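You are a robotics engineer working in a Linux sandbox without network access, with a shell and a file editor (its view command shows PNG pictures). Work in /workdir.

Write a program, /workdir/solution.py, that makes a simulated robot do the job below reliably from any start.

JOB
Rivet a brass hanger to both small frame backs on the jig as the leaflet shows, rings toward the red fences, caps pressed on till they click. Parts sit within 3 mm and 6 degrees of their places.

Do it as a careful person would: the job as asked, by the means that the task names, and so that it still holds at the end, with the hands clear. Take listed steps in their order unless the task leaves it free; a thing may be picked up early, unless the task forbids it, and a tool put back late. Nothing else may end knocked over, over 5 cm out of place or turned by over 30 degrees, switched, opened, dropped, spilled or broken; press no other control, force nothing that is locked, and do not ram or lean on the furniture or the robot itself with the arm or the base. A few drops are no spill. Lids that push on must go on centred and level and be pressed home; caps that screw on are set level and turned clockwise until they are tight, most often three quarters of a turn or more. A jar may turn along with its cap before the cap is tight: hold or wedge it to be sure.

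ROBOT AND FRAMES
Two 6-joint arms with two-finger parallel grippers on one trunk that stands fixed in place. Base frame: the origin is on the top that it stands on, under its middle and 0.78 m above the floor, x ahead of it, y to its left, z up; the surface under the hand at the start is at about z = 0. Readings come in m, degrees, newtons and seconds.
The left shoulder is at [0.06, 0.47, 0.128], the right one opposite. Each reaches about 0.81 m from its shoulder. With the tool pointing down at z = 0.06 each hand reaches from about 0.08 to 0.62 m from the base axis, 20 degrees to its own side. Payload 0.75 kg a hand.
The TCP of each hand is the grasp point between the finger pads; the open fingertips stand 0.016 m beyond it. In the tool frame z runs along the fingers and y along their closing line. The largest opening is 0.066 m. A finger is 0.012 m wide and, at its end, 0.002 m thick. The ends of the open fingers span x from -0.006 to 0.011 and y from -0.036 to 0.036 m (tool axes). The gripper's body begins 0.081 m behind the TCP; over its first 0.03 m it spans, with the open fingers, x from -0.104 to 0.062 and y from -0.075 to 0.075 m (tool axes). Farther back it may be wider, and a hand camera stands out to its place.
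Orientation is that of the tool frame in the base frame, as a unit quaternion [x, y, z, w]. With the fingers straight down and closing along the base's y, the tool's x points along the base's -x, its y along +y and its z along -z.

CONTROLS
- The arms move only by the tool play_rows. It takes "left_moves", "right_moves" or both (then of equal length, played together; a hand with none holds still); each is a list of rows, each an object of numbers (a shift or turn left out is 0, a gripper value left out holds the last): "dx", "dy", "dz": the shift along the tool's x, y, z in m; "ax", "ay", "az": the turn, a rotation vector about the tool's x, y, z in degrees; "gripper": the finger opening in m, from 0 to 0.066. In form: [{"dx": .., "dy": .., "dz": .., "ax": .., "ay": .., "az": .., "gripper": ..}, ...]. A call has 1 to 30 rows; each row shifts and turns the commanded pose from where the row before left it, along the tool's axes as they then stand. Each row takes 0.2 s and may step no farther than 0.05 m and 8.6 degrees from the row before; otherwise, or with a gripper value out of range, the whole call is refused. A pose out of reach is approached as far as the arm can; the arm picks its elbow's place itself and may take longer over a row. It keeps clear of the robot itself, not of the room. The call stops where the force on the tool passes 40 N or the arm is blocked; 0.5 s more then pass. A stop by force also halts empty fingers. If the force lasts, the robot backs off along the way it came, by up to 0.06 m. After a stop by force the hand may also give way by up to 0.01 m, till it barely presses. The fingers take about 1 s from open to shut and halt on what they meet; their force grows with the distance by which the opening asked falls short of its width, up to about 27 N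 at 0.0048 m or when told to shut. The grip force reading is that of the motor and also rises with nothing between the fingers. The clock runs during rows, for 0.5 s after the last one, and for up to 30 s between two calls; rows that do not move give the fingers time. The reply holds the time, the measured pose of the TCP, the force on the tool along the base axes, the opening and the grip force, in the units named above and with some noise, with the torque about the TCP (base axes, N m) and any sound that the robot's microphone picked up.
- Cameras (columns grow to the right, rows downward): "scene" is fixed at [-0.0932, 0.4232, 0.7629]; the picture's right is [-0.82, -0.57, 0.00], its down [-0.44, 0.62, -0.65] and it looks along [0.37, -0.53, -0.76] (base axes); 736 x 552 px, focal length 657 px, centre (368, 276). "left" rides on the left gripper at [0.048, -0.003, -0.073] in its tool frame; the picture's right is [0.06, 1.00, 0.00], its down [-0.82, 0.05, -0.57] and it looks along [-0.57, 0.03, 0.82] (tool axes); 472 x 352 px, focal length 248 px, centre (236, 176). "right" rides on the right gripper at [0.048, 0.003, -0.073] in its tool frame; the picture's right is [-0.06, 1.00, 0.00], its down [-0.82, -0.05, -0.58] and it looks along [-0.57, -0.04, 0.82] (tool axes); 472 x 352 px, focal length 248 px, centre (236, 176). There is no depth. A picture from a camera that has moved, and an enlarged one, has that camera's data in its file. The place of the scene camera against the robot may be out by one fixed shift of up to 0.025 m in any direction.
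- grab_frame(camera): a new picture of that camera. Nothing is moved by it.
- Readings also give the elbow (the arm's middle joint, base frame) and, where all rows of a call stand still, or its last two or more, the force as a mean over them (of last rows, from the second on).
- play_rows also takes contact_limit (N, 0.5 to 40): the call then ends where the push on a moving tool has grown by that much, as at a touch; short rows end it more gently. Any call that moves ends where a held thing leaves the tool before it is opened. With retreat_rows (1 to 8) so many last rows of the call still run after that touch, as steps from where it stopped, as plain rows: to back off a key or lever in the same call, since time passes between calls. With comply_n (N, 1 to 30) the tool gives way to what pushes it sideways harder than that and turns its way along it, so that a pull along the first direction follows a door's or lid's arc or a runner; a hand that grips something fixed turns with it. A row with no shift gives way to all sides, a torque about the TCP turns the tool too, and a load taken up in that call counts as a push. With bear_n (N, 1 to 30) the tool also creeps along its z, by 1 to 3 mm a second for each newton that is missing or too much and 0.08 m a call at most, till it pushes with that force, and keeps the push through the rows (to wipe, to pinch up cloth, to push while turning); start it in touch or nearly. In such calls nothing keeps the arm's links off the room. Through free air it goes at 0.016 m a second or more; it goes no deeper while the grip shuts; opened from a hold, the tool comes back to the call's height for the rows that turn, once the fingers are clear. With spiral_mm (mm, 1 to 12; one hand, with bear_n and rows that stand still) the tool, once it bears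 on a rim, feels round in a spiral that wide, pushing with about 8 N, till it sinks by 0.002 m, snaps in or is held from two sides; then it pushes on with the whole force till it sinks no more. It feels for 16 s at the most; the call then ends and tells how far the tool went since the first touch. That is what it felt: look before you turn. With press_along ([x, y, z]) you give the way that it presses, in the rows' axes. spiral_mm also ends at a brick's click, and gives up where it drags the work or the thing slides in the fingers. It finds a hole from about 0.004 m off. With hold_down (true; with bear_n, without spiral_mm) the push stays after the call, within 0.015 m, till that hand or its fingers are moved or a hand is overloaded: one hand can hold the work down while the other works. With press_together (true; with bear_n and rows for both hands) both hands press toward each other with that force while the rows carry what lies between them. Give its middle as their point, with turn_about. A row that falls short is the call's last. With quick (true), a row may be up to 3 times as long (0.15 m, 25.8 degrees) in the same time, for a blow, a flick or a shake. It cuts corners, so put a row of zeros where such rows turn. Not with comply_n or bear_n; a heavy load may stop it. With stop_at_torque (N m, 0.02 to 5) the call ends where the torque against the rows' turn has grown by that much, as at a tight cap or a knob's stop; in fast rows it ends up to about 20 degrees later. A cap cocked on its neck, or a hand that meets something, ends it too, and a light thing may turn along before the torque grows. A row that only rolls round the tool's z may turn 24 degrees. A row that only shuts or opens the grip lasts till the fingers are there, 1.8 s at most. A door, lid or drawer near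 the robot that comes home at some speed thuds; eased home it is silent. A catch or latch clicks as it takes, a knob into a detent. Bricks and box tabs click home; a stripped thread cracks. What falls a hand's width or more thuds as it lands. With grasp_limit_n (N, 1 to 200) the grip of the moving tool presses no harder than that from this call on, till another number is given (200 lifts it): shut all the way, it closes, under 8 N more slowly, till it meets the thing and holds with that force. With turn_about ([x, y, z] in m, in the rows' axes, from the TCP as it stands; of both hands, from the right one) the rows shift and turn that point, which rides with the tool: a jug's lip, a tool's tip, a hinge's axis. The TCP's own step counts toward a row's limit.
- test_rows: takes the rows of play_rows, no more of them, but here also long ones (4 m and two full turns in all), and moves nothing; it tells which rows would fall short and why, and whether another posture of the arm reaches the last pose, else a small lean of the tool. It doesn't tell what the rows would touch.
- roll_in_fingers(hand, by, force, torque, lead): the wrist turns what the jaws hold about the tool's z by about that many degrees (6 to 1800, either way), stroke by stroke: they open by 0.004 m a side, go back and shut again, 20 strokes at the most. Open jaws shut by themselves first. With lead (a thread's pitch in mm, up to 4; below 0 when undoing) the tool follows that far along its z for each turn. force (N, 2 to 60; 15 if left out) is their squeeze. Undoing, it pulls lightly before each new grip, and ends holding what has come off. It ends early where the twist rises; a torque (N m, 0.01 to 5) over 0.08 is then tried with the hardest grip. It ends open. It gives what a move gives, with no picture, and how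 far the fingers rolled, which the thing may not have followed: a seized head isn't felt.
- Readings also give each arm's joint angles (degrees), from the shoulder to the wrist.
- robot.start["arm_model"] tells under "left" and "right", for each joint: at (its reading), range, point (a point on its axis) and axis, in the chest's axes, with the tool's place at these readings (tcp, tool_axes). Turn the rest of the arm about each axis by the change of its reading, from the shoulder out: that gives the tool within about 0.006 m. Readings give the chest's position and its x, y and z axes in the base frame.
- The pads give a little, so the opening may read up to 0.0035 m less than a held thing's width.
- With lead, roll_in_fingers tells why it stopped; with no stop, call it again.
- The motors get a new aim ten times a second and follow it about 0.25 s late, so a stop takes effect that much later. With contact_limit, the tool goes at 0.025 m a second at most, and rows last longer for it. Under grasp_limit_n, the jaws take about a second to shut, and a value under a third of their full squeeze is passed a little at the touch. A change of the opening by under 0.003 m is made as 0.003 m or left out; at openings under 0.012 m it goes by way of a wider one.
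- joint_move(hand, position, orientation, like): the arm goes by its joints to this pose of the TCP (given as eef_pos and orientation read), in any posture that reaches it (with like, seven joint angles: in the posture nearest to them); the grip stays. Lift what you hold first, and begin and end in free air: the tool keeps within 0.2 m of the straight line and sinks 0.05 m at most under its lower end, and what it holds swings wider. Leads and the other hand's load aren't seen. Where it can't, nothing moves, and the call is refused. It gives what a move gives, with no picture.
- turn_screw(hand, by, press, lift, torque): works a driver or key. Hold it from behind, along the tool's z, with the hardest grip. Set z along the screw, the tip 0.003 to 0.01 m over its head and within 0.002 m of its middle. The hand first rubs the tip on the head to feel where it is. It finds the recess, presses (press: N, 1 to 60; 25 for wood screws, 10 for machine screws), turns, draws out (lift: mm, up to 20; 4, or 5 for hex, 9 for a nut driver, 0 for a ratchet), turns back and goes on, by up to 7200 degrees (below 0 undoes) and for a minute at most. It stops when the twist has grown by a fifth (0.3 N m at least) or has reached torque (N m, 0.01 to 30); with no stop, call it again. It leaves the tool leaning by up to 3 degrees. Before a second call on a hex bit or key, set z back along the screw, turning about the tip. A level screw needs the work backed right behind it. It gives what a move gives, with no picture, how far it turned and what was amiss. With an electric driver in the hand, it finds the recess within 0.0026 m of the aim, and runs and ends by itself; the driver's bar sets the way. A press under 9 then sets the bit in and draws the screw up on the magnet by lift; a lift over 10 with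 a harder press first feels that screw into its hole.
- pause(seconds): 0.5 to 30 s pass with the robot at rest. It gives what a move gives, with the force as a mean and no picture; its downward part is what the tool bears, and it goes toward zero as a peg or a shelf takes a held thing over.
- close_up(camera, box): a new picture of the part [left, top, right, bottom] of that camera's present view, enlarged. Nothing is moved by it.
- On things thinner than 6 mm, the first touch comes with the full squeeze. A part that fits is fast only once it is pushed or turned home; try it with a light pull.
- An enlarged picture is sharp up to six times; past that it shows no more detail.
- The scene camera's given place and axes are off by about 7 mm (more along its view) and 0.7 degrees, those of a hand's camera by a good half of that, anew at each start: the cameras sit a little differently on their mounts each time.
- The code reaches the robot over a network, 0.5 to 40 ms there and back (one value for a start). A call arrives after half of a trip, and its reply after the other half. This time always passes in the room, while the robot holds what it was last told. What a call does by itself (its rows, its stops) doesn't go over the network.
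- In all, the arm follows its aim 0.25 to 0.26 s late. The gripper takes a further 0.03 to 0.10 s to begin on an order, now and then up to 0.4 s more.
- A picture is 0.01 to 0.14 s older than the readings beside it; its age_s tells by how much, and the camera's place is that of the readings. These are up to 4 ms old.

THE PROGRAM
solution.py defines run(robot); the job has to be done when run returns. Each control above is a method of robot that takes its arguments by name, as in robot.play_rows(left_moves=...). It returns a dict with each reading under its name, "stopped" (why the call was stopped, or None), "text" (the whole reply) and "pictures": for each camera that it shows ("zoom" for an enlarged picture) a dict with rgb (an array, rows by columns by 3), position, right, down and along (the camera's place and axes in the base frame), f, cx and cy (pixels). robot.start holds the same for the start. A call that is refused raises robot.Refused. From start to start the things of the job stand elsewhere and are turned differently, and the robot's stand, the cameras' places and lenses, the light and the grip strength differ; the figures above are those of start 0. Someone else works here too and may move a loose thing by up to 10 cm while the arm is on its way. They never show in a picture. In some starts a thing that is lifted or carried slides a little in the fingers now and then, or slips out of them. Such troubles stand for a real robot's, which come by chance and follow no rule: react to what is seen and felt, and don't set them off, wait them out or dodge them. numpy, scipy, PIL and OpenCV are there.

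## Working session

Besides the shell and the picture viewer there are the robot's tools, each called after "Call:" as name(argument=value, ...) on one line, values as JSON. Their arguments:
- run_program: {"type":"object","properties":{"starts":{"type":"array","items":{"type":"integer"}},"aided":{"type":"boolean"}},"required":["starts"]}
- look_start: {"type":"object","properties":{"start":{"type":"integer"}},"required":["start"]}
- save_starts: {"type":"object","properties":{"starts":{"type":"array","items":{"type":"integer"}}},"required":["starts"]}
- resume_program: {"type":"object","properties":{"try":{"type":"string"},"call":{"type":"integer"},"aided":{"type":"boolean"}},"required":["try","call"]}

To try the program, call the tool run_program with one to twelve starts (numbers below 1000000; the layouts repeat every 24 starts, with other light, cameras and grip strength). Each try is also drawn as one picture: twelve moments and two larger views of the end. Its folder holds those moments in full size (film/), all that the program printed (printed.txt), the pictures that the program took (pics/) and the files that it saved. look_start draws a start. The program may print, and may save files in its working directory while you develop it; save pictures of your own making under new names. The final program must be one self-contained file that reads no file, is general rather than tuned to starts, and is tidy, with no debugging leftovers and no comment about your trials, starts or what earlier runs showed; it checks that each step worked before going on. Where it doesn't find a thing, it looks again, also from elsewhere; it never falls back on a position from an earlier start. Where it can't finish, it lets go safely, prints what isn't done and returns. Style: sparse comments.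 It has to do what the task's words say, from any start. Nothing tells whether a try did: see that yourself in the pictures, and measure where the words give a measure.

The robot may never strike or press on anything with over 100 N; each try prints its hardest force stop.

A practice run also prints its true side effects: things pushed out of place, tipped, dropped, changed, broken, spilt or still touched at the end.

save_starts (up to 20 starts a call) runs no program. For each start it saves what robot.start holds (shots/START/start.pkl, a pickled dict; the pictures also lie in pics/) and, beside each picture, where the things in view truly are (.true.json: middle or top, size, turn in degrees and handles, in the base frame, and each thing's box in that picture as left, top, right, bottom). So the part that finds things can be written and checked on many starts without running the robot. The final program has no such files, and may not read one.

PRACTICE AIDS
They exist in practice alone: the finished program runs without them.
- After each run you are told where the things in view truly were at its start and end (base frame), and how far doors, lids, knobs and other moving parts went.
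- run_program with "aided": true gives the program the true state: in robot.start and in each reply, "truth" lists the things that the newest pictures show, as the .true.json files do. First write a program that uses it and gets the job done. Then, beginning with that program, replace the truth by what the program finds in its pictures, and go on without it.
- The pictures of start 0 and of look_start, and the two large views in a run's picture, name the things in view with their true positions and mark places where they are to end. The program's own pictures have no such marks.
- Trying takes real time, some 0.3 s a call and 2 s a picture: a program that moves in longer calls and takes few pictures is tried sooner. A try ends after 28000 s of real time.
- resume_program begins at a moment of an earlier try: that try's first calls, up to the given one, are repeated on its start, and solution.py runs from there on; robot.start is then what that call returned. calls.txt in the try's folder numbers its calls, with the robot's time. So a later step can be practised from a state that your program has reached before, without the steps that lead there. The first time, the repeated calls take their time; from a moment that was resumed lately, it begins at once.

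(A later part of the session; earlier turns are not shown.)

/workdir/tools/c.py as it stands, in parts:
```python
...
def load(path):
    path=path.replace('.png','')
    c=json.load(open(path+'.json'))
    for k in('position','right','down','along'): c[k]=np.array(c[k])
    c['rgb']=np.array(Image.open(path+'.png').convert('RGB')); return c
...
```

```bash
cd /workdir; cat > dev/geo.py <<'EOF'
import cv2
import numpy as np
from scipy.optimize import least_squares
from scipy.spatial.transform import Rotation

X, Y, Z = np.eye(3)


def vec(*a):
    return np.array(a, float)


def unit(v):
    return v / np.linalg.norm(v, axis=-1, keepdims=True)


def rot(v):
    return Rotation.from_rotvec(v).as_matrix()


def turn(axis, degrees):
    return rot(np.radians(degrees) * np.asarray(axis, float))


def rotvec(R):
    return Rotation.from_matrix(R).as_rotvec()


def pose(R, p):
    T = np.eye(4)
    T[:3, :3], T[:3, 3] = R, p
    return T


def inv(T):
    return pose(T[:3, :3].T, -T[:3, :3].T @ T[:3, 3])


def apply(T, P):
    return np.asarray(P) @ T[:3, :3].T + T[:3, 3]


def nudge(x):
    return pose(rot(x[3:6]), x[:3])


class View:
    """A picture with its camera pose T (camera to base frame)."""

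    def __init__(self, picture):
        axes = np.column_stack([picture[k] for k in ("right", "down", "along")])
        u, _, vt = np.linalg.svd(axes)
        self.T = pose(u @ vt, picture["position"])
        self.f = picture["f"]
        self.c = vec(picture["cx"] - 0.5, picture["cy"] - 0.5)
        self.rgb = np.asarray(picture["rgb"], np.float32)
        self.size = vec(*self.rgb.shape[1::-1])

    def pixel(self, C):
        return self.c + self.f * C[..., :2] / np.maximum(C[..., 2:], 1e-3)

    def project(self, P):
        return self.pixel(apply(inv(self.T), P))

    def ray(self, uv):
        d = (np.asarray(uv, float) - self.c) / self.f
        return np.concatenate([d, np.ones_like(d[..., :1])], -1) @ self.T[:3, :3].T

    def on_level(self, uv, z):
        d = self.ray(uv)
        return self.T[:3, 3] + d * (z - self.T[2, 3]) / d[..., 2:]

    def inside(self, uv, margin=2):
        return np.all((uv > margin) & (uv < self.size - 1 - margin), -1)


def sample(image, uv):
    flat = np.asarray(uv, np.float32).reshape(-1, 2)
    pad = -len(flat) % 1024
    grid = np.vstack([flat, np.zeros((pad, 2), np.float32)]).reshape(-1, 1024, 2)
    out = cv2.remap(image, grid, None, cv2.INTER_LINEAR, borderMode=cv2.BORDER_REPLICATE)
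    return out.reshape((-1,) + image.shape[2:])[:len(flat)].reshape(uv.shape[:-1] + image.shape[2:])


def segment(a, b, step=0.005):
    a, b = np.asarray(a, float), np.asarray(b, float)
    n = max(2, int(np.linalg.norm(b - a) / step))
    t = (np.arange(n)[:, None] + 0.5) / n
    return np.hstack([a + t * (b - a), np.tile(unit(b - a), (n, 1))])


def rectangle(x0, x1, y0, y1, z, step=0.005):
    c = [(x0, y0, z), (x1, y0, z), (x1, y1, z), (x0, y1, z)]
    return np.vstack([segment(c[i], c[(i + 1) % 4], step) for i in range(4)])


def circle(centre, radius, n=24):
    a = np.arange(n) * 2 * np.pi / n
    out = np.column_stack([np.cos(a), np.sin(a), 0 * a])
    return np.hstack([centre + radius * out, np.cross(Z, out)])
EOF
cat > tools/calfit.py <<'EOF'
import sys,pickle; sys.path.insert(0,'/workdir/dev')
from geo import *
np.set_printoptions(precision=2, suppress=True, linewidth=170)
from PIL import Image
G0=dict(ay=.065,aw=.028,ax0=-.06,ax1=.09,az=.048,px=.04,pr=.0077,fx0=.092,fx1=.102,fw=.028,fz=.058,bz=.018,py=.205,pz=.051,gz=.012)
def model(g):
    m=[]
    for s in(-1,1):
        y=s*g['ay']
        m.append(segment((g['ax0'],y-g['aw'],g['az']),(g['ax1']-.01,y-g['aw'],g['az']),.0049))
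        m.append(segment((g['ax0'],y+g['aw'],g['az']),(g['ax1']-.01,y+g['aw'],g['az']),.0049))
        m.append(segment((g['ax0'],y-g['aw'],g['az']),(g['ax0'],y+g['aw'],g['az']),.0049))
        m.append(circle(vec(g['px'],y,g['az']),g['pr']))
        m.append(segment((g['fx1'],y-g['fw'],g['fz']),(g['fx1'],y+g['fw'],g['fz']),.0049))
        m.append(segment((g['fx0'],y-g['fw'],g['fz']),(g['fx0'],y+g['fw'],g['fz']),.0049))
        m.append(rectangle(-.09,.09,s*g['py']-.05,s*g['py']+.05,g['pz'],.0097))
    return np.vstack(m)
def normals(v,T,M):
    C=apply(T,M[:,:3]); uv=v.pixel(C); t=unit(v.pixel(C+1e-4*M[:,3:]@T[:3,:3].T)-uv)
    return uv,np.column_stack([t[:,1],-t[:,0]]),C[:,2]
def find(v,uv,n,reach):
    s=np.arange(-reach-1,reach+1.01,.5); t=n[:,::-1]*[1,-1]
    pr=sum(sample(v.rgb,uv[:,None]+s[:,None]*n[:,None]+k*t[:,None]) for k in(-1,0,1))/3
    g=np.linalg.norm(pr[:,2:]-pr[:,:-2],axis=2); s=s[1:-1]
    i=np.argmax((g*np.exp(-.5*(s/reach)**2))[:,1:-1],1)+1; r=np.arange(len(i))
    a,b,c=g[r,i-1],g[r,i],g[r,i+1]
    off=s[i]+.5*np.clip(.5*(a-c)/np.minimum(a-2*b+c,-1e-6),-1,1)
    ok=(b>8)&(pr.max(2).min(1)>42)&v.inside(uv,reach+1)
    return off,ok
def fit(vs,M,T):
    v=vs[0]
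    g=cv2.GaussianBlur(v.rgb,(0,0),2); gx=cv2.Sobel(g,-1,1,0)/8; gy=cv2.Sobel(g,-1,0,1)/8
    dark=cv2.dilate((v.rgb.max(2)<42).astype(np.float32),np.ones((9,9)))
    best=(-1,None)
    for rz in np.radians([-6,-4,-2,0,2,4,6]):
        T1=pose(rot(Z*rz),[0,0,0])@T
        uv,n,z=normals(v,T1,M); k=v.inside(uv,-20)&(z>.03)
        for ax in np.radians(np.arange(-8,8.1,.7)):
            for ay in np.radians(np.arange(-8,8.1,.7)):
                T2=pose(rot(vec(ax,ay,0)),[0,0,0])@T1
                u=v.pixel(apply(T2,M[k,:3])); w=v.inside(u)
                ui=u[w].round().astype(int); ix=(ui[:,1],ui[:,0])
                sc=(np.minimum(np.linalg.norm(gx[ix]*n[k][w,:1]+gy[ix]*n[k][w,1:],axis=1),10)*(1-dark[ix])).sum()
                if sc>best[0]: best=(sc,T2)
    T=best[1]
    for reach in(8,6,4,3,2,2):
        obs=[]
        for v in (vs if reach<=3 else vs[:1]):
            uv,n,z=normals(v,T,M); off,ok=find(v,uv,n,reach*(v.f/vs[0].f)); ok&=z>.03
            obs.append((v,np.where(ok)[0],uv[ok]+off[ok,None]*n[ok],n[ok]))
        def res(x): 
            T2=nudge(x)@T
            return np.concatenate([((v.pixel(apply(T2,M[i,:3]))-u)*n).sum(1) for v,i,u,n in obs]+[x[:3]*30,x[3:]*3])
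        r=least_squares(res,np.zeros(6),loss='cauchy',f_scale=reach/5,x_scale=.01); T=nudge(r.x)@T
    return T,obs,r.fun
if __name__=='__main__':
    run=sys.argv[1]; bx=float(sys.argv[2])
    data,am=pickle.load(open(run+'/cal.pkl','rb')); M=model(G0); J=pose(np.eye(3),[bx,-.06,0]); ims=[]; out=[]
    for d in data:
        vs=[View(p) for p in d['pics']]
        T,obs,f=fit(vs,M,inv(vs[0].T)@J)
        Tc=J@inv(T); E=Tc@inv(vs[0].T)
        print(d['side'][0],d['q'][[0,1,3,4,5,6]].round(),'dTCP',(apply(E,d['p'])-d['p'])*1e3,'rot',np.degrees(rotvec(E[:3,:3])),'tool',np.degrees(rotvec(E[:3,:3]))@d['R'],len(f),np.median(abs(f)).round(2))
        im=vs[0].rgb.astype(np.uint8).copy()
        for u in vs[0].pixel(apply(T,M[:,:3])): cv2.circle(im,tuple(u.round().astype(int)),1,(0,255,255),-1)
        ims.append(im); out.append(dict(d,T=T,Tc=Tc,Tr=vs[0].T,obs=[(View,)and(v.f,v.c,i,u,n) for v,i,u,n in obs],pics=None))
    pickle.dump((out,am,bx),open(run+'/fit.pkl','wb'))
    Image.fromarray(np.vstack([np.hstack(ims[i:i+4]) for i in range(0,16,4)])).resize((1600,1194)).save('/tmp/a.png')
EOF
time python3 tools/calfit.py runs/006_start1 0.285
```

```text
r [ 62.  25.  52.   0. 104.  61.] dTCP [-0.93 -2.69  5.06] rot [ 0.51 -1.26  0.17] tool [-0.5  -1.26 -0.16] 445 0.43
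r [ 61.  25.  52.   0. 104. 121.] dTCP [-3.9  -1.01  5.43] rot [ 0.7  -1.65  0.32] tool [-1.78 -0.23 -0.3 ] 393 0.39
r [ 61.  25.  52.   0. 104.   1.] dTCP [-0.12  3.24  5.67] rot [-0.89 -1.67 -0.34] tool [ 1.89 -0.06  0.36] 397 0.35
r [ 61.  25.  52.   0. 104.  61.] dTCP [-0.88 -2.68  4.91] rot [ 0.52 -1.2   0.19] tool [-0.51 -1.2  -0.18] 443 0.43
r [61. 23. 68.  0. 90. 61.] dTCP [2.86 0.18 5.81] rot [-0.3   0.58  0.31] tool [ 0.3   0.58 -0.32] 310 0.45
r [55. 15. 92.  0. 74. 55.] dTCP [ 0.12 -2.91  1.89] rot [ 1.05 -1.03  0.63] tool [-1.05 -1.04 -0.63] 208 0.21
r [63. 38. 54.  0. 88. 63.] dTCP [2.28 2.82 2.18] rot [-1.3   0.69 -0.16] tool [1.3  0.69 0.17] 215 0.21
r [63. 38. 59.  0. 82. 63.] dTCP [-0.42  2.45  2.21] rot [-1.33 -1.    0.32] tool [ 1.33 -1.   -0.34] 179 0.26
r [56.  4. 92.  0. 85. 56.] dTCP [ 2.31 -4.5   0.17] rot [ 0.84 -0.89  0.43] tool [-0.84 -0.88 -0.44] 296 0.21
r [ 45. -12. 104.   0.  87. -45.] dTCP [ 3.7  -2.61  1.72] rot [-0.19 -1.24  0.35] tool [ 1.24  0.18 -0.36] 382 0.31
r [ 58. -13. 112.  -4.  55.   9.] dTCP [ 3.16 -3.88  1.23] rot [ 0.56 -0.78  0.74] tool [-0.11 -0.92 -0.78] 419 0.28
r [ 67. -17. 136. -46.  18.  56.] dTCP [-5.07 -0.22  4.59] rot [-0.17 -0.81  0.62] tool [-0.01 -0.4  -0.95] 372 0.38
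r [ 65. -21. 139. -41.  17. -41.] dTCP [-0.76  1.16  5.1 ] rot [ 0.26 -0.62  1.33] tool [ 0.59 -0.82 -1.1 ] 392 0.34
r [  72.  -20.  159. -144.   39.   67.] dTCP [-4.65  0.96  3.11] rot [-0.31 -0.22  1.78] tool [-0.09 -1.63 -0.8 ] 375 0.35
r [ 67. -18. 137. -46.  18.  56.] dTCP [-4.94 -0.62  4.32] rot [-0.09 -0.71  0.7 ] tool [-0.15 -0.39 -0.91] 381 0.35
r [ 61.  23.  53.   0. 104.  61.] dTCP [-0.54 -2.94  4.79] rot [ 0.51 -1.15  0.14] tool [-0.5  -1.16 -0.15] 445 0.43
l [ 64.  44.  14.  -1. 122.  63.] dTCP [ 6.26 13.98  4.94] rot [-0.09  4.72 -0.64] tool [0.13 4.71 0.67] 340 0.38
l [ 64.  43.  19.  -1. 119.   3.] dTCP [ 7.14 13.51  3.92] rot [-0.25  4.9  -0.41] tool [4.35 2.25 0.52] 391 0.33
l [ 64.  43.  18.  -1. 120. 123.] dTCP [ 6.1  12.01  4.13] rot [ 0.22  4.92 -0.12] tool [-4.36  2.29  0.19] 260 0.17
l [ 64.  43.  19.  -0. 119.  63.] dTCP [ 5.6  13.84  4.85] rot [-0.18  4.72 -0.39] tool [0.16 4.71 0.51] 323 0.37
l [64. 33. 51. -0. 97. 63.] dTCP [ 3.62 10.77  5.5 ] rot [-0.23  5.1   0.88] tool [ 0.23  5.12 -0.75] 256 0.31
l [ 65.  58.  15.  -0. 108.  64.] dTCP [3.37 7.32 2.29] rot [2.73 4.19 0.49] tool [-2.73  4.19 -0.44] 173 0.15
l [58. 22. 80. -0. 79. 58.] dTCP [1.95 6.81 4.07] rot [0.16 4.65 1.9 ] tool [-0.16  4.69 -1.81] 97 0.17
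l [58. 23. 85. -0. 72. 58.] dTCP [1.92 6.6  3.66] rot [0.1  4.1  2.28] tool [-0.13  4.1  -2.29] 69 0.13
l [59. 11. 82. -0. 89. 59.] dTCP [0.33 4.82 4.83] rot [0.75 4.44 1.67] tool [-0.75  4.47 -1.56] 147 0.12
l [ 50.  -5.  96.  -0.  89. -40.] dTCP [-2.41  4.45  4.15] rot [-0.59  3.9   1.58] tool [ 3.91 -0.57 -1.56] 373 0.23
l [ 61.  -6. 103.  -6.  58.  13.] dTCP [0.44 8.8  0.82] rot [0.23 4.16 2.24] tool [ 1.8   2.86 -3.3 ] 349 0.25
l [ 70. -10. 127. -47.  22.  57.] dTCP [13.78 13.78 -3.02] rot [0.1  3.18 4.21] tool [-1.64  2.18 -4.51] 399 0.35
l [ 68. -13. 131. -46.  20. -34.] dTCP [11.76 14.25 -3.64] rot [-0.32  3.    4.38] tool [ 1.72  1.72 -4.73] 488 0.32
l [  75.  -14.  151. -139.   38.   62.] dTCP [19.83 13.85  5.13] rot [-3.06  0.77  4.73] tool [-1.81  3.94 -3.68] 454 0.37
l [ 70. -11. 128. -48.  21.  58.] dTCP [13.9  13.68 -3.16] rot [0.11 3.13 4.26] tool [-1.74  2.15 -4.51] 414 0.36
l [ 64.  42.  18.  -0. 120.  63.] dTCP [ 4.2  13.57  4.98] rot [-0.04  4.21 -0.48] tool [0.06 4.21 0.51] 339 0.38
real	0m16.955s
user	0m16.742s
sys	0m0.242s
```

View /tmp/a.png

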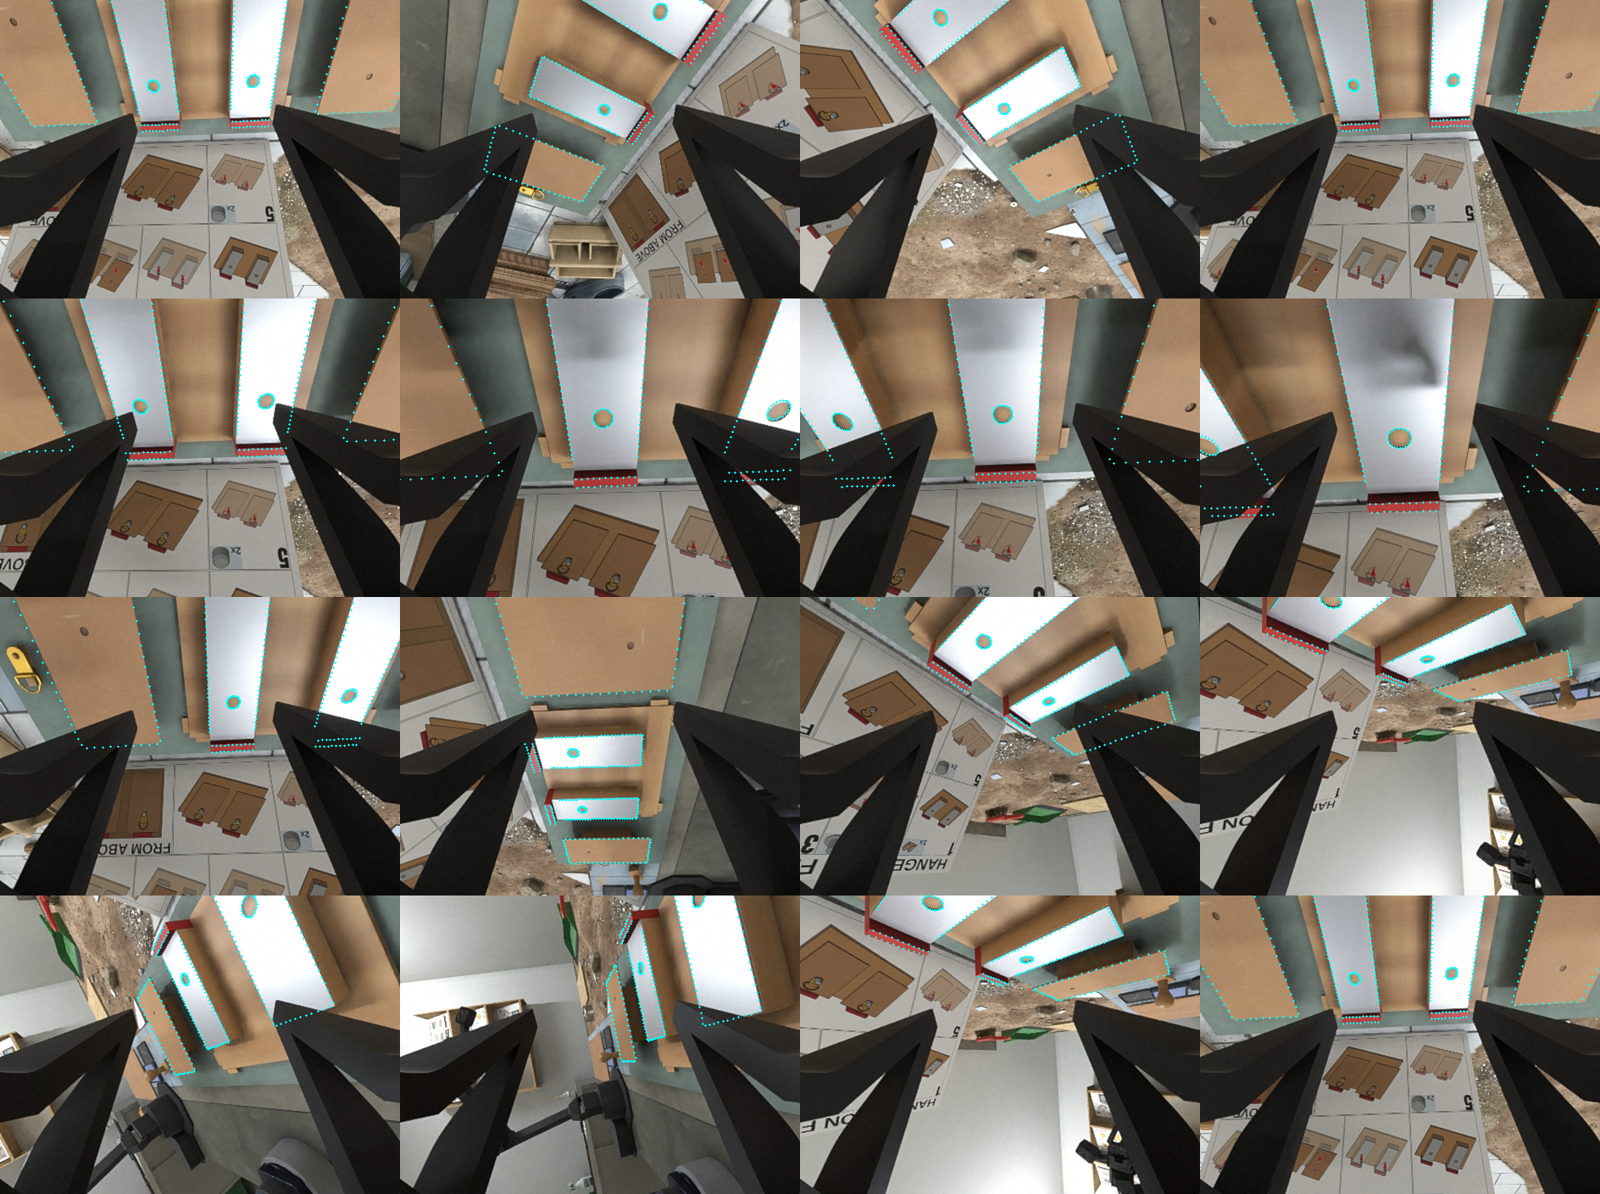

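```bash
cd /workdir; python3 tools/calfit.py runs/006_start7 0.335 > /tmp/o7.txt; cat > tools/ba.py <<'EOF'
import sys,pickle; sys.path.insert(0,'/workdir/dev'); sys.path.insert(0,'/workdir/tools')
from geo import *
import calfit
from calfit import G0
def model(g):
    m=[]
    def seg(a,b,n):
        a,b=vec(*a),vec(*b); t=(np.arange(n)[:,None]+.5)/n; return a+t*(b-a)
    for s in(-1,1):
        y=s*g['ay']
        m.append(seg((g['ax0'],y-g['aw'],g['az']),(g['ax1']-.01,y-g['aw'],g['az']),28))
        m.append(seg((g['ax0'],y+g['aw'],g['az']),(g['ax1']-.01,y+g['aw'],g['az']),28))
        m.append(seg((g['ax0'],y-g['aw'],g['az']),(g['ax0'],y+g['aw'],g['az']),11))
        m.append(circle(vec(g['px'],y,g['az']),g['pr'])[:,:3])
        m.append(seg((g['fx1'],y-g['fw'],g['fz']),(g['fx1'],y+g['fw'],g['fz']),11))
        m.append(seg((g['fx0'],y-g['fw'],g['fz']),(g['fx0'],y+g['fw'],g['fz']),11))
        m.append(rectangle(-.09,.09,s*g['py']-.05,s*g['py']+.05,g['pz'],.0097)[:,:3])
    return np.vstack(m)
assert len(model(G0))==len(calfit.model(G0))
for run in sys.argv[1:]:
  D,am,bx=pickle.load(open(run+'/fit.pkl','rb'))
  for side in('left','right'):
    d=[x for x in D if x['side']==side]
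    keys=['ay','aw','ax0','az','px','pr','fx0','fx1','fz']
    def res(x):
        g=dict(G0); g.update({k:G0[k]+x[i] for i,k in enumerate(keys)}); M=model(g); out=[]
        fs,k1=x[len(keys):len(keys)+2]
        for j,e in enumerate(d):
            T=nudge(x[len(keys)+2+6*j:][:6])@e['T']
            for f,c,i,u,n in e['obs']:
                C=apply(T,M[i]); p=C[:,:2]/C[:,2:]; p=p*(1+fs*10+k1*10*(p**2).sum(1,keepdims=True))
                out.append(((c+f*p-u)*n).sum(1))
        return np.concatenate(out+[x[len(keys)+2:]])
    r=least_squares(res,np.zeros(len(keys)+2+6*len(d)),loss='cauchy',f_scale=.3,x_scale=.001,max_nfev=25)
    print(run,side,{k:round((G0[k]+r.x[i])*1e3,2) for i,k in enumerate(keys)},(r.x[len(keys):][:2]*10).round(4),np.median(abs(r.fun)).round(3))
EOF
time python3 tools/ba.py runs/006_start1 runs/006_start7 | sed 's/np.float64//g'
```

```text
runs/006_start1 left {'ay': (63.98), 'aw': (28.19), 'ax0': (-60.06), 'az': (48.18), 'px': (39.95), 'pr': (7.67), 'fx0': (90.94), 'fx1': (102.66), 'fz': (58.03)} [0. 0.] 0.155
runs/006_start1 right {'ay': (64.03), 'aw': (28.02), 'ax0': (-60.01), 'az': (48.16), 'px': (40.02), 'pr': (7.77), 'fx0': (91.13), 'fx1': (102.76), 'fz': (58.17)} [ 0. -0.] 0.135
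runs/006_start7 left {'ay': (63.99), 'aw': (28.2), 'ax0': (-60.05), 'az': (48.27), 'px': (39.93), 'pr': (7.66), 'fx0': (90.71), 'fx1': (102.6), 'fz': (58.06)} [0. 0.] 0.193
runs/006_start7 right {'ay': (64.0), 'aw': (28.0), 'ax0': (-60.02), 'az': (48.26), 'px': (39.86), 'pr': (7.73), 'fx0': (91.06), 'fx1': (102.91), 'fz': (58.03)} [0. 0.] 0.136
real	0m24.103s
user	0m40.089s
sys	0m0.187s
```

```bash
cd /workdir; sed -i 's/ay=.065/ay=.064/; s/fx0=.092,fx1=.102/fx0=.091,fx1=.103/' tools/calfit.py; python3 tools/calfit.py runs/006_start7 0.335 > /tmp/o7.txt & python3 tools/calfit.py runs/006_start1 0.285 > /tmp/o1.txt; wait; cut -c1-130 /tmp/o7.txt; cat > tools/kin.py <<'EOF'
import sys,pickle; sys.path.insert(0,'/workdir/dev'); sys.path.insert(0,'/workdir/tools')
from geo import *
import calfit
np.set_printoptions(precision=2, suppress=True, linewidth=170)
M=calfit.model(calfit.G0)
IX=[0,1,3,4,5,6]
def chain(m,q):
    T=pose(np.eye(3),[0,0,.128]); ax=[];pt=[]
    for i in IX:
        a=unit(np.array(m['axis'][i])); p=np.array(m['point'][i])
        ax.append(T[:3,:3]@a); pt.append(apply(T,p))
        R=turn(a,q[i]-m['at'][i]); T=T@pose(R,p-R@p)
    return np.array(ax),np.array(pt),T@pose(np.array(m['tool_axes']).T,m['tcp'])
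def torques(ax,pt,T):
    tcp=T[:3,3]
    ms=[(0.8,(pt[1]+pt[2])/2,1),(0.4,(pt[2]+pt[3])/2,2),(0.4,(pt[3]+pt[4])/2,3),(0.1,pt[5],4),(0.7,apply(T,[-.01,0,-.11]),5)]
    return np.array([sum(np.cross(c-pt[j],[0,0,-9.81*m])@ax[j] for m,c,k in ms if k>=j) for j in range(6)])
for run in sys.argv[1:]:
  D,am,bx=pickle.load(open(run+'/fit.pkl','rb')); J=pose(np.eye(3),[bx,-.06,0])
  for side in('left','right'):
    d=[x for x in D if x['side']==side]
    for e in d:
        e['ax'],e['pt'],e['F']=chain(am[side],e['q']); e['tau']=torques(e['ax'],e['pt'],e['F'])
        e['H']=pose(e['R'],e['p'])
    print(run,side,'fk err',np.abs([e['F'][:3,3]-e['p'] for e in d]).max(0)*1e3)
    for mode in ((1,0,0,0),(1,1,0,0),(1,1,1,0),(1,1,1,1)):
        def cam(x,e):
            dq=x[:6]+mode[1]*x[12:18]*e['tau']+mode[2]*x[18:24]*np.tanh(e['tau']/.03)
            E=nudge(x[24:30]*mode[3])
            for j in range(6):
                R=rot(e['ax'][j]*dq[j]); E=E@pose(R,e['pt'][j]-R@e['pt'][j])
            return E@e['Tr']@nudge(x[6:12])
        def res(x):
            out=[]
            for e in d:
                T=inv(cam(x,e))@J
                for f,c,i,u,n in e['obs']:
                    C=apply(T,M[i]); out.append(((c+f*C[:,:2]/C[:,2:]-u)*n).sum(1))
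            return np.concatenate(out+[x*30])
        r=least_squares(res,np.zeros(30),loss='soft_l1',f_scale=.5,x_scale=.01,max_nfev=40); x=r.x
        err=np.array([apply(cam(x,e)@inv(e['Tc']),e['p'])-e['p'] for e in d])*1e3
        print(mode,np.median(abs(r.fun)).round(2),'rms',np.sqrt((err**2).mean(0)),'off',np.degrees(x[:6]),'cam',x[6:9]*1e3,np.degrees(x[9:12]),'c',np.degrees(x[12:18]),'b',np.degrees(x[18:24]))
EOF
python3 tools/kin.py runs/006_start1 runs/006_start7
```

```text
r [ 61.  24.  51.   0. 104.  61.] dTCP [-1.08  1.48 -2.28] rot [ 1.24  2.35 -3.51] tool [-1.25  2.34  3.51] 438 0.11
r [ 61.  24.  51.  -0. 104. 121.] dTCP [ 2.01 -0.82 -2.1 ] rot [ 0.96  2.78 -3.52] tool [1.94 2.22 3.51] 360 0.08
r [ 61.  24.  52.  -0. 104.   2.] dTCP [-4.86  0.09 -1.81] rot [ 1.65  2.43 -3.51] tool [-2.92 -0.19  3.52] 362 0.14
r [ 61.  24.  52.  -0. 104.  61.] dTCP [-1.42  1.5  -2.2 ] rot [ 1.26  2.37 -3.52] tool [-1.27  2.39  3.5 ] 425 0.12
r [61. 24. 68. -0. 90. 61.] dTCP [-1.89  1.67 -2.51] rot [ 1.25  2.26 -4.34] tool [-1.29  2.34  4.28] 303 0.12
r [55. 16. 91. -0. 74. 55.] dTCP [-2.29  2.58 -2.66] rot [ 1.44  2.01 -5.15] tool [-1.47  2.09  5.11] 196 0.13
r [63. 38. 54. -0. 89. 63.] dTCP [-1.1   1.38 -1.62] rot [ 1.18  2.34 -4.34] tool [-1.18  2.37  4.33] 208 0.11
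r [63. 39. 58. -0. 82. 63.] dTCP [-0.86  1.57 -1.67] rot [ 1.22  2.42 -4.68] tool [-1.2   2.41  4.69] 179 0.1
r [56.  4. 91. -0. 85. 56.] dTCP [-3.1   2.98 -2.86] rot [ 1.44  2.24 -4.59] tool [-1.43  2.28  4.57] 271 0.1
r [ 45. -11. 104.   0.  87. -45.] dTCP [-7.93  1.26 -3.14] rot [ 2.55  2.26 -4.42] tool [-2.26 -2.56  4.42] 344 0.15
r [ 57. -12. 112.  -4.  56.   9.] dTCP [-4.21  2.08 -2.92] rot [ 2.68  3.32 -4.56] tool [-1.92  0.05  5.95] 463 0.13
r [ 67. -17. 136. -47.  18.  56.] dTCP [ 2.49 -1.82 -3.59] rot [ 2.98  4.07 -4.8 ] tool [0.42 0.4  6.94] 425 0.11
r [ 65. -21. 139. -42.  17. -40.] dTCP [ 2.86 -6.32 -6.44] rot [ 3.14  4.68 -4.25] tool [-0.61 -0.34  7.02] 338 0.14
r [  72.  -20.  159. -144.   39.   66.] dTCP [11.25 -9.17 -6.08] rot [ 3.1   4.4  -3.83] tool [-0.46  2.37  6.15] 335 0.16
r [ 67. -18. 137. -47.  18.  57.] dTCP [ 2.43 -2.13 -3.54] rot [ 2.98  4.13 -4.75] tool [0.42 0.39 6.94] 435 0.11
r [ 61.  24.  52.  -0. 104.  61.] dTCP [-1.08  1.45 -2.43] rot [ 1.2   2.32 -3.46] tool [-1.19  2.32  3.47] 434 0.16
l [ 63.  42.  18.  -0. 120.  63.] dTCP [-1.07 -1.57  1.1 ] rot [-0.37 -1.73 -0.83] tool [ 0.37 -1.72  0.83] 403 0.26
l [ 63.  44.  17.  -0. 120.   4.] dTCP [-1.46 -2.96  0.58] rot [-0.33 -1.76 -0.83] tool [-1.37 -1.18  0.8 ] 413 0.27
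l [ 64.  43.  19.  -0. 119. 123.] dTCP [-2.2  -1.55  0.56] rot [-0.08 -2.02 -0.91] tool [ 1.81 -0.95  0.87] 248 0.16
l [ 64.  45.  14.  -0. 122.  64.] dTCP [-1.25 -1.92  1.16] rot [-0.39 -1.82 -0.79] tool [ 0.4  -1.83  0.78] 393 0.25
l [64. 34. 50. -0. 98. 64.] dTCP [-0.59 -2.08  0.76] rot [-0.24 -2.01 -1.53] tool [ 0.24 -2.04  1.5 ] 257 0.18
l [ 65.  56.  16.  -0. 107.  65.] dTCP [-2.23 -2.52  0.94] rot [ 0.03 -2.17 -1.13] tool [-0.02 -2.17  1.12] 244 0.23
l [58. 21. 80. -0. 79. 58.] dTCP [-0.3  -2.37  0.82] rot [-0.03 -2.21 -2.13] tool [ 0.02 -2.24  2.1 ] 151 0.21
l [58. 22. 85. -0. 72. 58.] dTCP [-0.37 -2.54  0.21] rot [-0.16 -2.28 -2.25] tool [ 0.19 -2.26  2.26] 115 0.18
l [59. 10. 82. -0. 89. 59.] dTCP [ 0.52 -1.31  0.86] rot [-0.08 -2.07 -1.8 ] tool [ 0.08 -2.11  1.76] 171 0.18
l [ 50.  -6.  96.   0.  90. -40.] dTCP [ 1.27 -1.98  0.53] rot [ 0.38 -1.74 -1.68] tool [-1.74  0.39  1.68] 359 0.23
l [ 61.  -6. 103.  -5.  58.  13.] dTCP [-0.7  -3.28  3.03] rot [ 0.21 -2.36 -1.86] tool [-0.94 -1.35  2.53] 459 0.25
l [ 70. -11. 127. -46.  22.  56.] dTCP [-5.64 -6.05  4.06] rot [ 0.21 -2.2  -2.6 ] tool [ 0.8  -1.28  3.06] 505 0.29
l [ 68. -15. 131. -44.  21. -36.] dTCP [-5.77 -6.48  4.52] rot [ 0.57 -1.92 -2.62] tool [-0.82 -0.82  3.09] 497 0.3
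l [  76.  -15.  151. -138.   38.   61.] dTCP [-10.26  -6.98   2.55] rot [ 1.31 -1.34 -2.56] tool [ 0.15 -2.02  2.43] 448 0.34
l [ 70. -12. 128. -46.  22.  57.] dTCP [-5.64 -6.09  4.12] rot [ 0.21 -2.31 -2.66] tool [ 0.82 -1.34  3.16] 491 0.32
l [ 63.  41.  19.  -0. 120.  63.] dTCP [-1.34 -1.69  1.08] rot [-0.39 -1.91 -0.83] tool [ 0.38 -1.9   0.83] 418 0.25
runs/006_start1 left fk err [0.49 0.45 0.47]Traceback (most recent call last):
  File "/workdir/tools/kin.py", line 40, in <module>
    r=least_squares(res,np.zeros(30),loss='soft_l1',f_scale=.5,x_scale=.01,max_nfev=40); x=r.x
    return func(*args, **kwargs)
    vector_fun = VectorFunction(
        fun_wrapped,
    ...<6 lines>...
        workers=workers
    )
    self._update_fun()
    ~~~~~~~~~~~~~~~~^^
    self.f = self.fun_wrapped(xp_copy(self.x))
             ~~~~~~~~~~~~~~~~^^^^^^^^^^^^^^^^^
    return np.atleast_1d(self.fun(x))
                         ~~~~~~~~^^^
    return self.f(x, *self.args, **self.kwargs)
           ~~~~~~^^^^^^^^^^^^^^^^^^^^^^^^^^^^^^
  File "/workdir/tools/kin.py", line 38, in res
    C=apply(T,M[i]); out.append(((c+f*C[:,:2]/C[:,2:]-u)*n).sum(1))
  File "/workdir/dev/geo.py", line 40, in apply
    return np.asarray(P) @ T[:3, :3].T + T[:3, 3]
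           ~~~~~~~~~~~~~~^~~~~~~~~~~~~
ValueError: matmul: Input operand 1 has a mismatch in its core dimension 0, with gufunc signature (n?,k),(k,m?)->(n?,m?) (size 3 is different from 6)
```

```bash
cd /workdir; sed -i 's/^M=calfit.model(calfit.G0)/M=calfit.model(calfit.G0)[:,:3]/' tools/kin.py; python3 tools/kin.py runs/006_start1 runs/006_start7 | sed 's/  */ /g'
```

```text
runs/006_start1 left fk err [0.49 0.45 0.47]
(1, 0, 0, 0) 0.36 rms [2.05 1.05 1.08] off [-1.69 0.02 -0.38 3.25 2.4 -1.49] cam [-2.4 1.97 -2.51] [ 0.07 1.22 -1.11] c [0. 0. 0. 0. 0. 0.] b [0. 0. 0. 0. 0. 0.]
(1, 1, 0, 0) 0.32 rms [1.89 1.01 0.96] off [-1.71 -0.05 -0.43 3.17 2.42 -0.51] cam [-1.39 2.36 -2.86] [ 0.05 0.55 -0.22] c [-0. 0.02 0.01 2.04 0.01 -1.65] b [0. 0. 0. 0. 0. 0.]
(1, 1, 1, 0) 0.32 rms [1.89 1.01 0.96] off [-1.72 -0.02 -0.22 3.17 2.42 -0.42] cam [-1.34 2.4 -2.91] [ 0.04 0.5 -0.14] c [-0. 0.02 0.01 1.77 -0.03 -1.31] b [ 0. -0.02 -0.22 0.03 0.01 -0.03]
(1, 1, 1, 1) 0.24 rms [0.39 0.88 1.09] off [-0.64 -0.03 -0.16 3.41 2.41 0.01] cam [-1.62 2.47 -2.4 ] [ 0.16 0.62 -0.26] c [-0. -0. -0.01 0.14 -0.08 2.84] b [-0. -0.03 -0.16 0.01 -0. -0.11]
runs/006_start1 right fk err [0.55 0.38 0.74]
(1, 0, 0, 0) 0.26 rms [0.41 0.21 0.25] off [ 0.55 0. -0.06 -1.2 -0.47 -19.47] cam [14.79 1.87 -0.46] [ -0.02 -11.44 16.09] c [0. 0. 0. 0. 0. 0.] b [0. 0. 0. 0. 0. 0.]
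(1, 1, 0, 0) 0.22 rms [0.46 0.31 0.46] off [ 0.54 -0.04 -0.34 -1.16 -0.53 -4.36] cam [ 2.22 -0.66 -0.98] [-0.1 -2.78 3.71] c [ 0. -0.02 0.1 -0.51 0.09 -0.28] b [0. 0. 0. 0. 0. 0.]
(1, 1, 1, 0) 0.21 rms [0.47 0.32 0.45] off [ 0.54 -0.02 -0.18 -1.16 -0.53 -3.82] cam [ 1.75 -0.67 -0.96] [-0.11 -2.47 3.26] c [ 0. -0.02 0.1 -0.02 0.1 0.97] b [-0. -0.02 -0.18 -0.03 0.01 -0.08]
(1, 1, 1, 1) 0.2 rms [0.34 0.2 0.28] off [ 0.2 -0.42 -0.15 -1.2 -0.53 -0.48] cam [-1.29 -0.78 -1.45] [-0.17 -0.43 0.36] c [ 0. -0. 0.1 -0.91 0.04 0.91] b [-0. -0.42 -0.15 0.03 0.01 -0.01]
runs/006_start7 left fk err [0.58 0.39 0.61]
(1, 0, 0, 0) 0.37 rms [0.93 0.39 0.37] off [ 0.98 -0.16 -0.05 -1.8 -0.6 -6.13] cam [-3.13 -0.15 1. ] [-0.19 2.86 -4.54] c [0. 0. 0. 0. 0. 0.] b [0. 0. 0. 0. 0. 0.]
(1, 1, 0, 0) 0.36 rms [0.88 0.45 0.32] off [ 0.97 -0.22 0.12 -1.8 -0.6 -4.28] cam [-1.6 0.01 0.78] [-0.15 1.77 -3.03] c [ 0. 0.01 -0.05 -0.1 0.02 0.39] b [0. 0. 0. 0. 0. 0.]
(1, 1, 1, 0) 0.35 rms [0.89 0.45 0.31] off [ 0.98 -0.12 0.07 -1.81 -0.59 -8.49] cam [-5.03 0.13 0.97] [-0.15 4.18 -6.47] c [-0. 0.01 -0.05 0.1 0.08 1.39] b [ 0. -0.12 0.07 -0.03 -0.03 -0.08]
(1, 1, 1, 1) 0.31 rms [0.31 0.35 0.3 ] off [ 0.34 0.26 -0.38 -1.82 -0.69 -0.11] cam [ 1.55 -0.55 0.83] [-0.24 -0.78 0.79] c [-0. -0.02 0.08 0.28 0.04 -0.75] b [-0. 0.26 -0.38 0.02 -0.01 -0.05]
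runs/006_start7 right fk err [0.49 0.53 0.53]
(1, 0, 0, 0) 0.28 rms [0.69 0.67 0.59] off [-1.11 -0.57 0.49 3. 0.11 6.79] cam [ 0.35 -3.56 3.75] [-0.48 2.04 -2.91] c [0. 0. 0. 0. 0. 0.] b [0. 0. 0. 0. 0. 0.]
(1, 1, 0, 0) 0.22 rms [0.55 0.41 0.35] off [-1.14 -0.73 0.54 2.97 0.1 1.91] cam [ 4.71 -2.81 3.29] [-0.45 -0.76 1.01] c [-0. 0.03 -0. 0.89 -0.05 -0.47] b [0. 0. 0. 0. 0. 0.]
(1, 1, 1, 0) 0.22 rms [0.55 0.42 0.36] off [-1.14 -0.37 0.25 2.98 0.1 3.04] cam [ 3.78 -2.89 3.29] [-0.46 -0.1 0.08] c [-0. 0.03 0.01 1.03 -0.08 -0.03] b [ 0. -0.37 0.25 0. 0.02 -0.03]
(1, 1, 1, 1) 0.19 rms [0.25 0.24 0.29] off [-0.56 0.23 0.03 3.05 0.04 1.64] cam [ 5.69 -3.07 3.69] [-0.47 -1.09 1.27] c [ 0. -0. 0.06 0.56 -0.1 -0.09] b [-0. 0.23 0.03 0.01 0.02 -0.09]
```

```bash
cd /workdir; cat > dev/arm0.py <<'EOF'


class Kinematics:
    def __init__(self, start, side):
        model = start["arm_model"][side]
        self.used = [i for i, (lo, hi) in enumerate(model["range"]) if hi > lo]
        chest = pose(np.eye(3), start["chest position"])
        self.at = np.radians(model["at"])[self.used]
        self.limits = np.radians(model["range"])[self.used]
        self.axes = unit(np.array(model["axis"])[self.used])
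        self.points = apply(chest, np.array(model["point"])[self.used])
        u, _, vt = np.linalg.svd(np.array(model["tool_axes"]).T)
        self.tool = chest @ pose(u @ vt, model["tcp"])
        self.skew = np.array([np.cross(np.eye(3), a) for a in self.axes])

    def chain(self, q):
        R, p, axes, points = np.eye(3), np.zeros(3), [], []
        for a, c, K, d in zip(self.axes, self.points, self.skew, q - self.at):
            axes.append(R @ a)
            points.append(R @ c + p)
            R = R @ (np.eye(3) + np.sin(d) * K + (1 - np.cos(d)) * K @ K)
            p = points[-1] - R @ c
        return np.array(axes), np.array(points), pose(R, p) @ self.tool

    def forward(self, q):
        return self.chain(q)[2]

    def jacobian(self, q):
        axes, points, T = self.chain(q)
        return np.vstack([np.cross(axes, T[:3, 3] - points).T, axes.T]), T

    def inverse(self, T, q):
        for _ in range(40):
            J, now = self.jacobian(q)
            e = gap(now, T)
            if np.abs(e).max() < 1e-6:
                return q
            step = np.linalg.solve(J.T @ J + 1e-6 * np.eye(6), J.T @ e)
            q = q + step * min(1, 0.4 / np.abs(step).max())
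        return None


def gap(A, B):
    return np.concatenate([B[:3, 3] - A[:3, 3], rotvec(B[:3, :3] @ A[:3, :3].T)])
EOF
cat dev/geo.py dev/arm0.py > solution.py; cat >> solution.py <<'EOF'
import pickle
np.set_printoptions(precision=2, suppress=True, linewidth=170)
DOWN=np.diag([-1.,1,-1])
OUT=open('log.txt','w'); DATA=[]
def log(*a): print(*a,file=OUT,flush=True)
class A:
    def __init__(s,robot,side):
        s.robot,s.side=robot,side; s.k=Kinematics(robot.start,side); s.read(robot.start); s.cmd=s.H.copy()
    def read(s,r):
        s.r=r; s.H=pose(Rotation.from_quat(r[s.side+'_orientation']).as_matrix(),r[s.side+'_eef_pos'])
        s.q=np.radians(r[s.side+'_joint angles'])[s.k.used]
        s.W=np.r_[r.get(s.side+'_mean force',r[s.side+'_force']),r[s.side+'_moment']]
    def show(s,tag):
        J,_=s.k.jacobian(s.q); e=gap(s.H,s.cmd); dq=np.linalg.solve(J,e); tau=J.T@s.W
        DATA.append((s.side,tag,s.q,dq,tau,s.W))
        log(tag,s.r['clock'],s.r['stopped'],'e',e[:3]*1e3,'dq',np.degrees(dq),'tau',tau,'F',s.W[:3])
    def play(s,Ts,tag,g=None,**kw):
        rows=[]
        for T in Ts:
            D=inv(s.cmd)@T; a=np.degrees(rotvec(D[:3,:3])); s.cmd=T
            rows.append({k:round(float(v),7) for k,v in zip(('dx','dy','dz','ax','ay','az'),np.r_[D[:3,3],a])})
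        if g is not None: rows[0]['gripper']=g
        s.read(s.robot.play_rows(**{s.side+'_moves':rows},**kw)); s.show(tag)
    def line(s,T,tag,still=3,step=.03,**kw):
        e=gap(s.cmd,T); n=int(max(1,np.ceil(np.linalg.norm(e[:3])/step),np.ceil(np.linalg.norm(e[3:])/.13)))
        s.play([pose(rot(e[3:]*t)@s.cmd[:3,:3],s.cmd[:3,3]+t*e[:3]) for t in np.arange(1,n+1)/n]+[T]*still,tag,**kw)
def run(robot):
    for side,y in(('left',.1),('right',-.2)):
        a=A(robot,side)
        a.line(pose(DOWN,[.3,y,.18]),'go')
        q=a.k.inverse(a.cmd,a.q)
        for j in range(6):
            for d in(3,-3):
                q=q+np.radians(d)*np.eye(6)[j]*(1 if j>2 else .7)
                a.play([a.k.forward(q)]*4,f'j{j} {d}')
        q=q+np.radians([2,2,-2,3,3,3]); a.play([a.k.forward(q)],'all')
        for t in(.5,.5,1,2,4,8,16):
            a.read(robot.pause(seconds=t)); a.show('pause')
        if side=='left': a.line(pose(DOWN,[.3,.3,.25]),'park')
    a.line(pose(DOWN,[.27,-.124,.09]),'above',g=0.012)
    a.line(pose(DOWN,[.27,-.124,.04]),'touch',step=.005,contact_limit=8); log(a.r['text'])
    for t in(.5,2): a.read(robot.pause(seconds=t)); a.show('pause')
    a.cmd=a.H.copy()
    a.line(pose(DOWN,a.cmd[:3,3]+[0,0,.03]),'up')
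    a.read(robot.pause(seconds=30)); a.show('pause')
    T=pose(DOWN,[.27,-.124,.08])
    a.read(robot.joint_move(hand='right',position=list(T[:3,3]),orientation=[0,1,0,0])); a.cmd=T; a.show('jm'); log(a.r['text'])
    a.read(robot.joint_move(hand='right',position=list(T[:3,3]),orientation=[0,1,0,0])); a.cmd=T; a.show('jm')
    a.read(robot.pause(seconds=30)); a.show('pause')
    for k in range(8):
        a.line(pose(DOWN,a.cmd[:3,3]-[0,0,.006]),'push',step=.003)
        if a.r['stopped'] or a.W[2]>25: break
    a.line(T,'back')
    pickle.dump(DATA,open('data.pkl','wb'))
EOF
```

```text
(no output)
```

Call:
run_program(starts=[2])

```text
start 2: the program ran to its end; ended at 193 s after 58 calls; force stops 0; side effects: none; picture: runs/007_start2/film.png
truly, at the start (base frame, m): press rivet middle [0.309, 0.083, 0.019], turned 169.0 degrees; small frame back middle [0.285, 0.145, 0.05], turned -90.0 degrees; brass hanger middle [0.284, 0.242, 0.027], turned -90.0 degrees; press rivet middle [0.173, -0.232, 0.019], turned -21.0 degrees; small frame back middle [0.285, -0.265, 0.05], turned 90.0 degrees; brass hanger middle [0.283, -0.362, 0.027], turned -90.0 degrees; rivet cap middle [0.4, 0.096, 0.017], turned 156.0 degrees; riveting jig middle [0.285, -0.06, 0.035], turned -90.0 degrees; mortar crumb middle [0.437, 0.209, -0.004], turned -90.0 degrees; riveting board middle [0.285, -0.06, 0.024], turned -90.0 degrees; rubber stamp middle [0.21, 0.34, 0.039], turned -75.0 degrees; tile shard middle [0.512, 0.117, -0.004], turned -90.0 degrees; riveting leaflet middle [0.54, -0.16, 0.133], turned -90.0 degrees; tile shard middle [0.391, 0.403, -0.004], turned -90.0 degrees; mortar lump middle [0.445, 0.409, -0.002], turned -90.0 degrees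; mortar lump middle [0.397, 0.474, 0.004], turned -90.0 degrees
truly, at the end (base frame, m): press rivet middle [0.309, 0.083, 0.019], turned 169.0 degrees; small frame back middle [0.285, 0.145, 0.05], turned -90.0 degrees; brass hanger middle [0.284, 0.242, 0.027], turned -90.0 degrees; press rivet middle [0.173, -0.232, 0.019], turned -21.0 degrees; small frame back middle [0.285, -0.265, 0.05], turned 90.0 degrees; brass hanger middle [0.283, -0.362, 0.027], turned -90.0 degrees; rivet cap middle [0.4, 0.096, 0.017], turned 156.0 degrees; riveting jig middle [0.285, -0.06, 0.035], turned -90.0 degrees; riveting board middle [0.285, -0.06, 0.024], turned -90.0 degrees; rubber stamp middle [0.21, 0.34, 0.039], turned -75.0 degrees; riveting leaflet middle [0.54, -0.16, 0.133], turned -90.0 degrees; tile shard middle [0.391, 0.403, -0.004], turned -90.0 degrees; mortar crumb middle [0.437, 0.209, -0.004], turned -90.0 degrees; mortar lump middle [0.445, 0.409, -0.002], turned -90.0 degrees; mortar lump middle [0.397, 0.474, 0.004], turned -90.0 degrees; ink pad middle [0.24, 0.49, 0.008], turned -90.0 degrees
```

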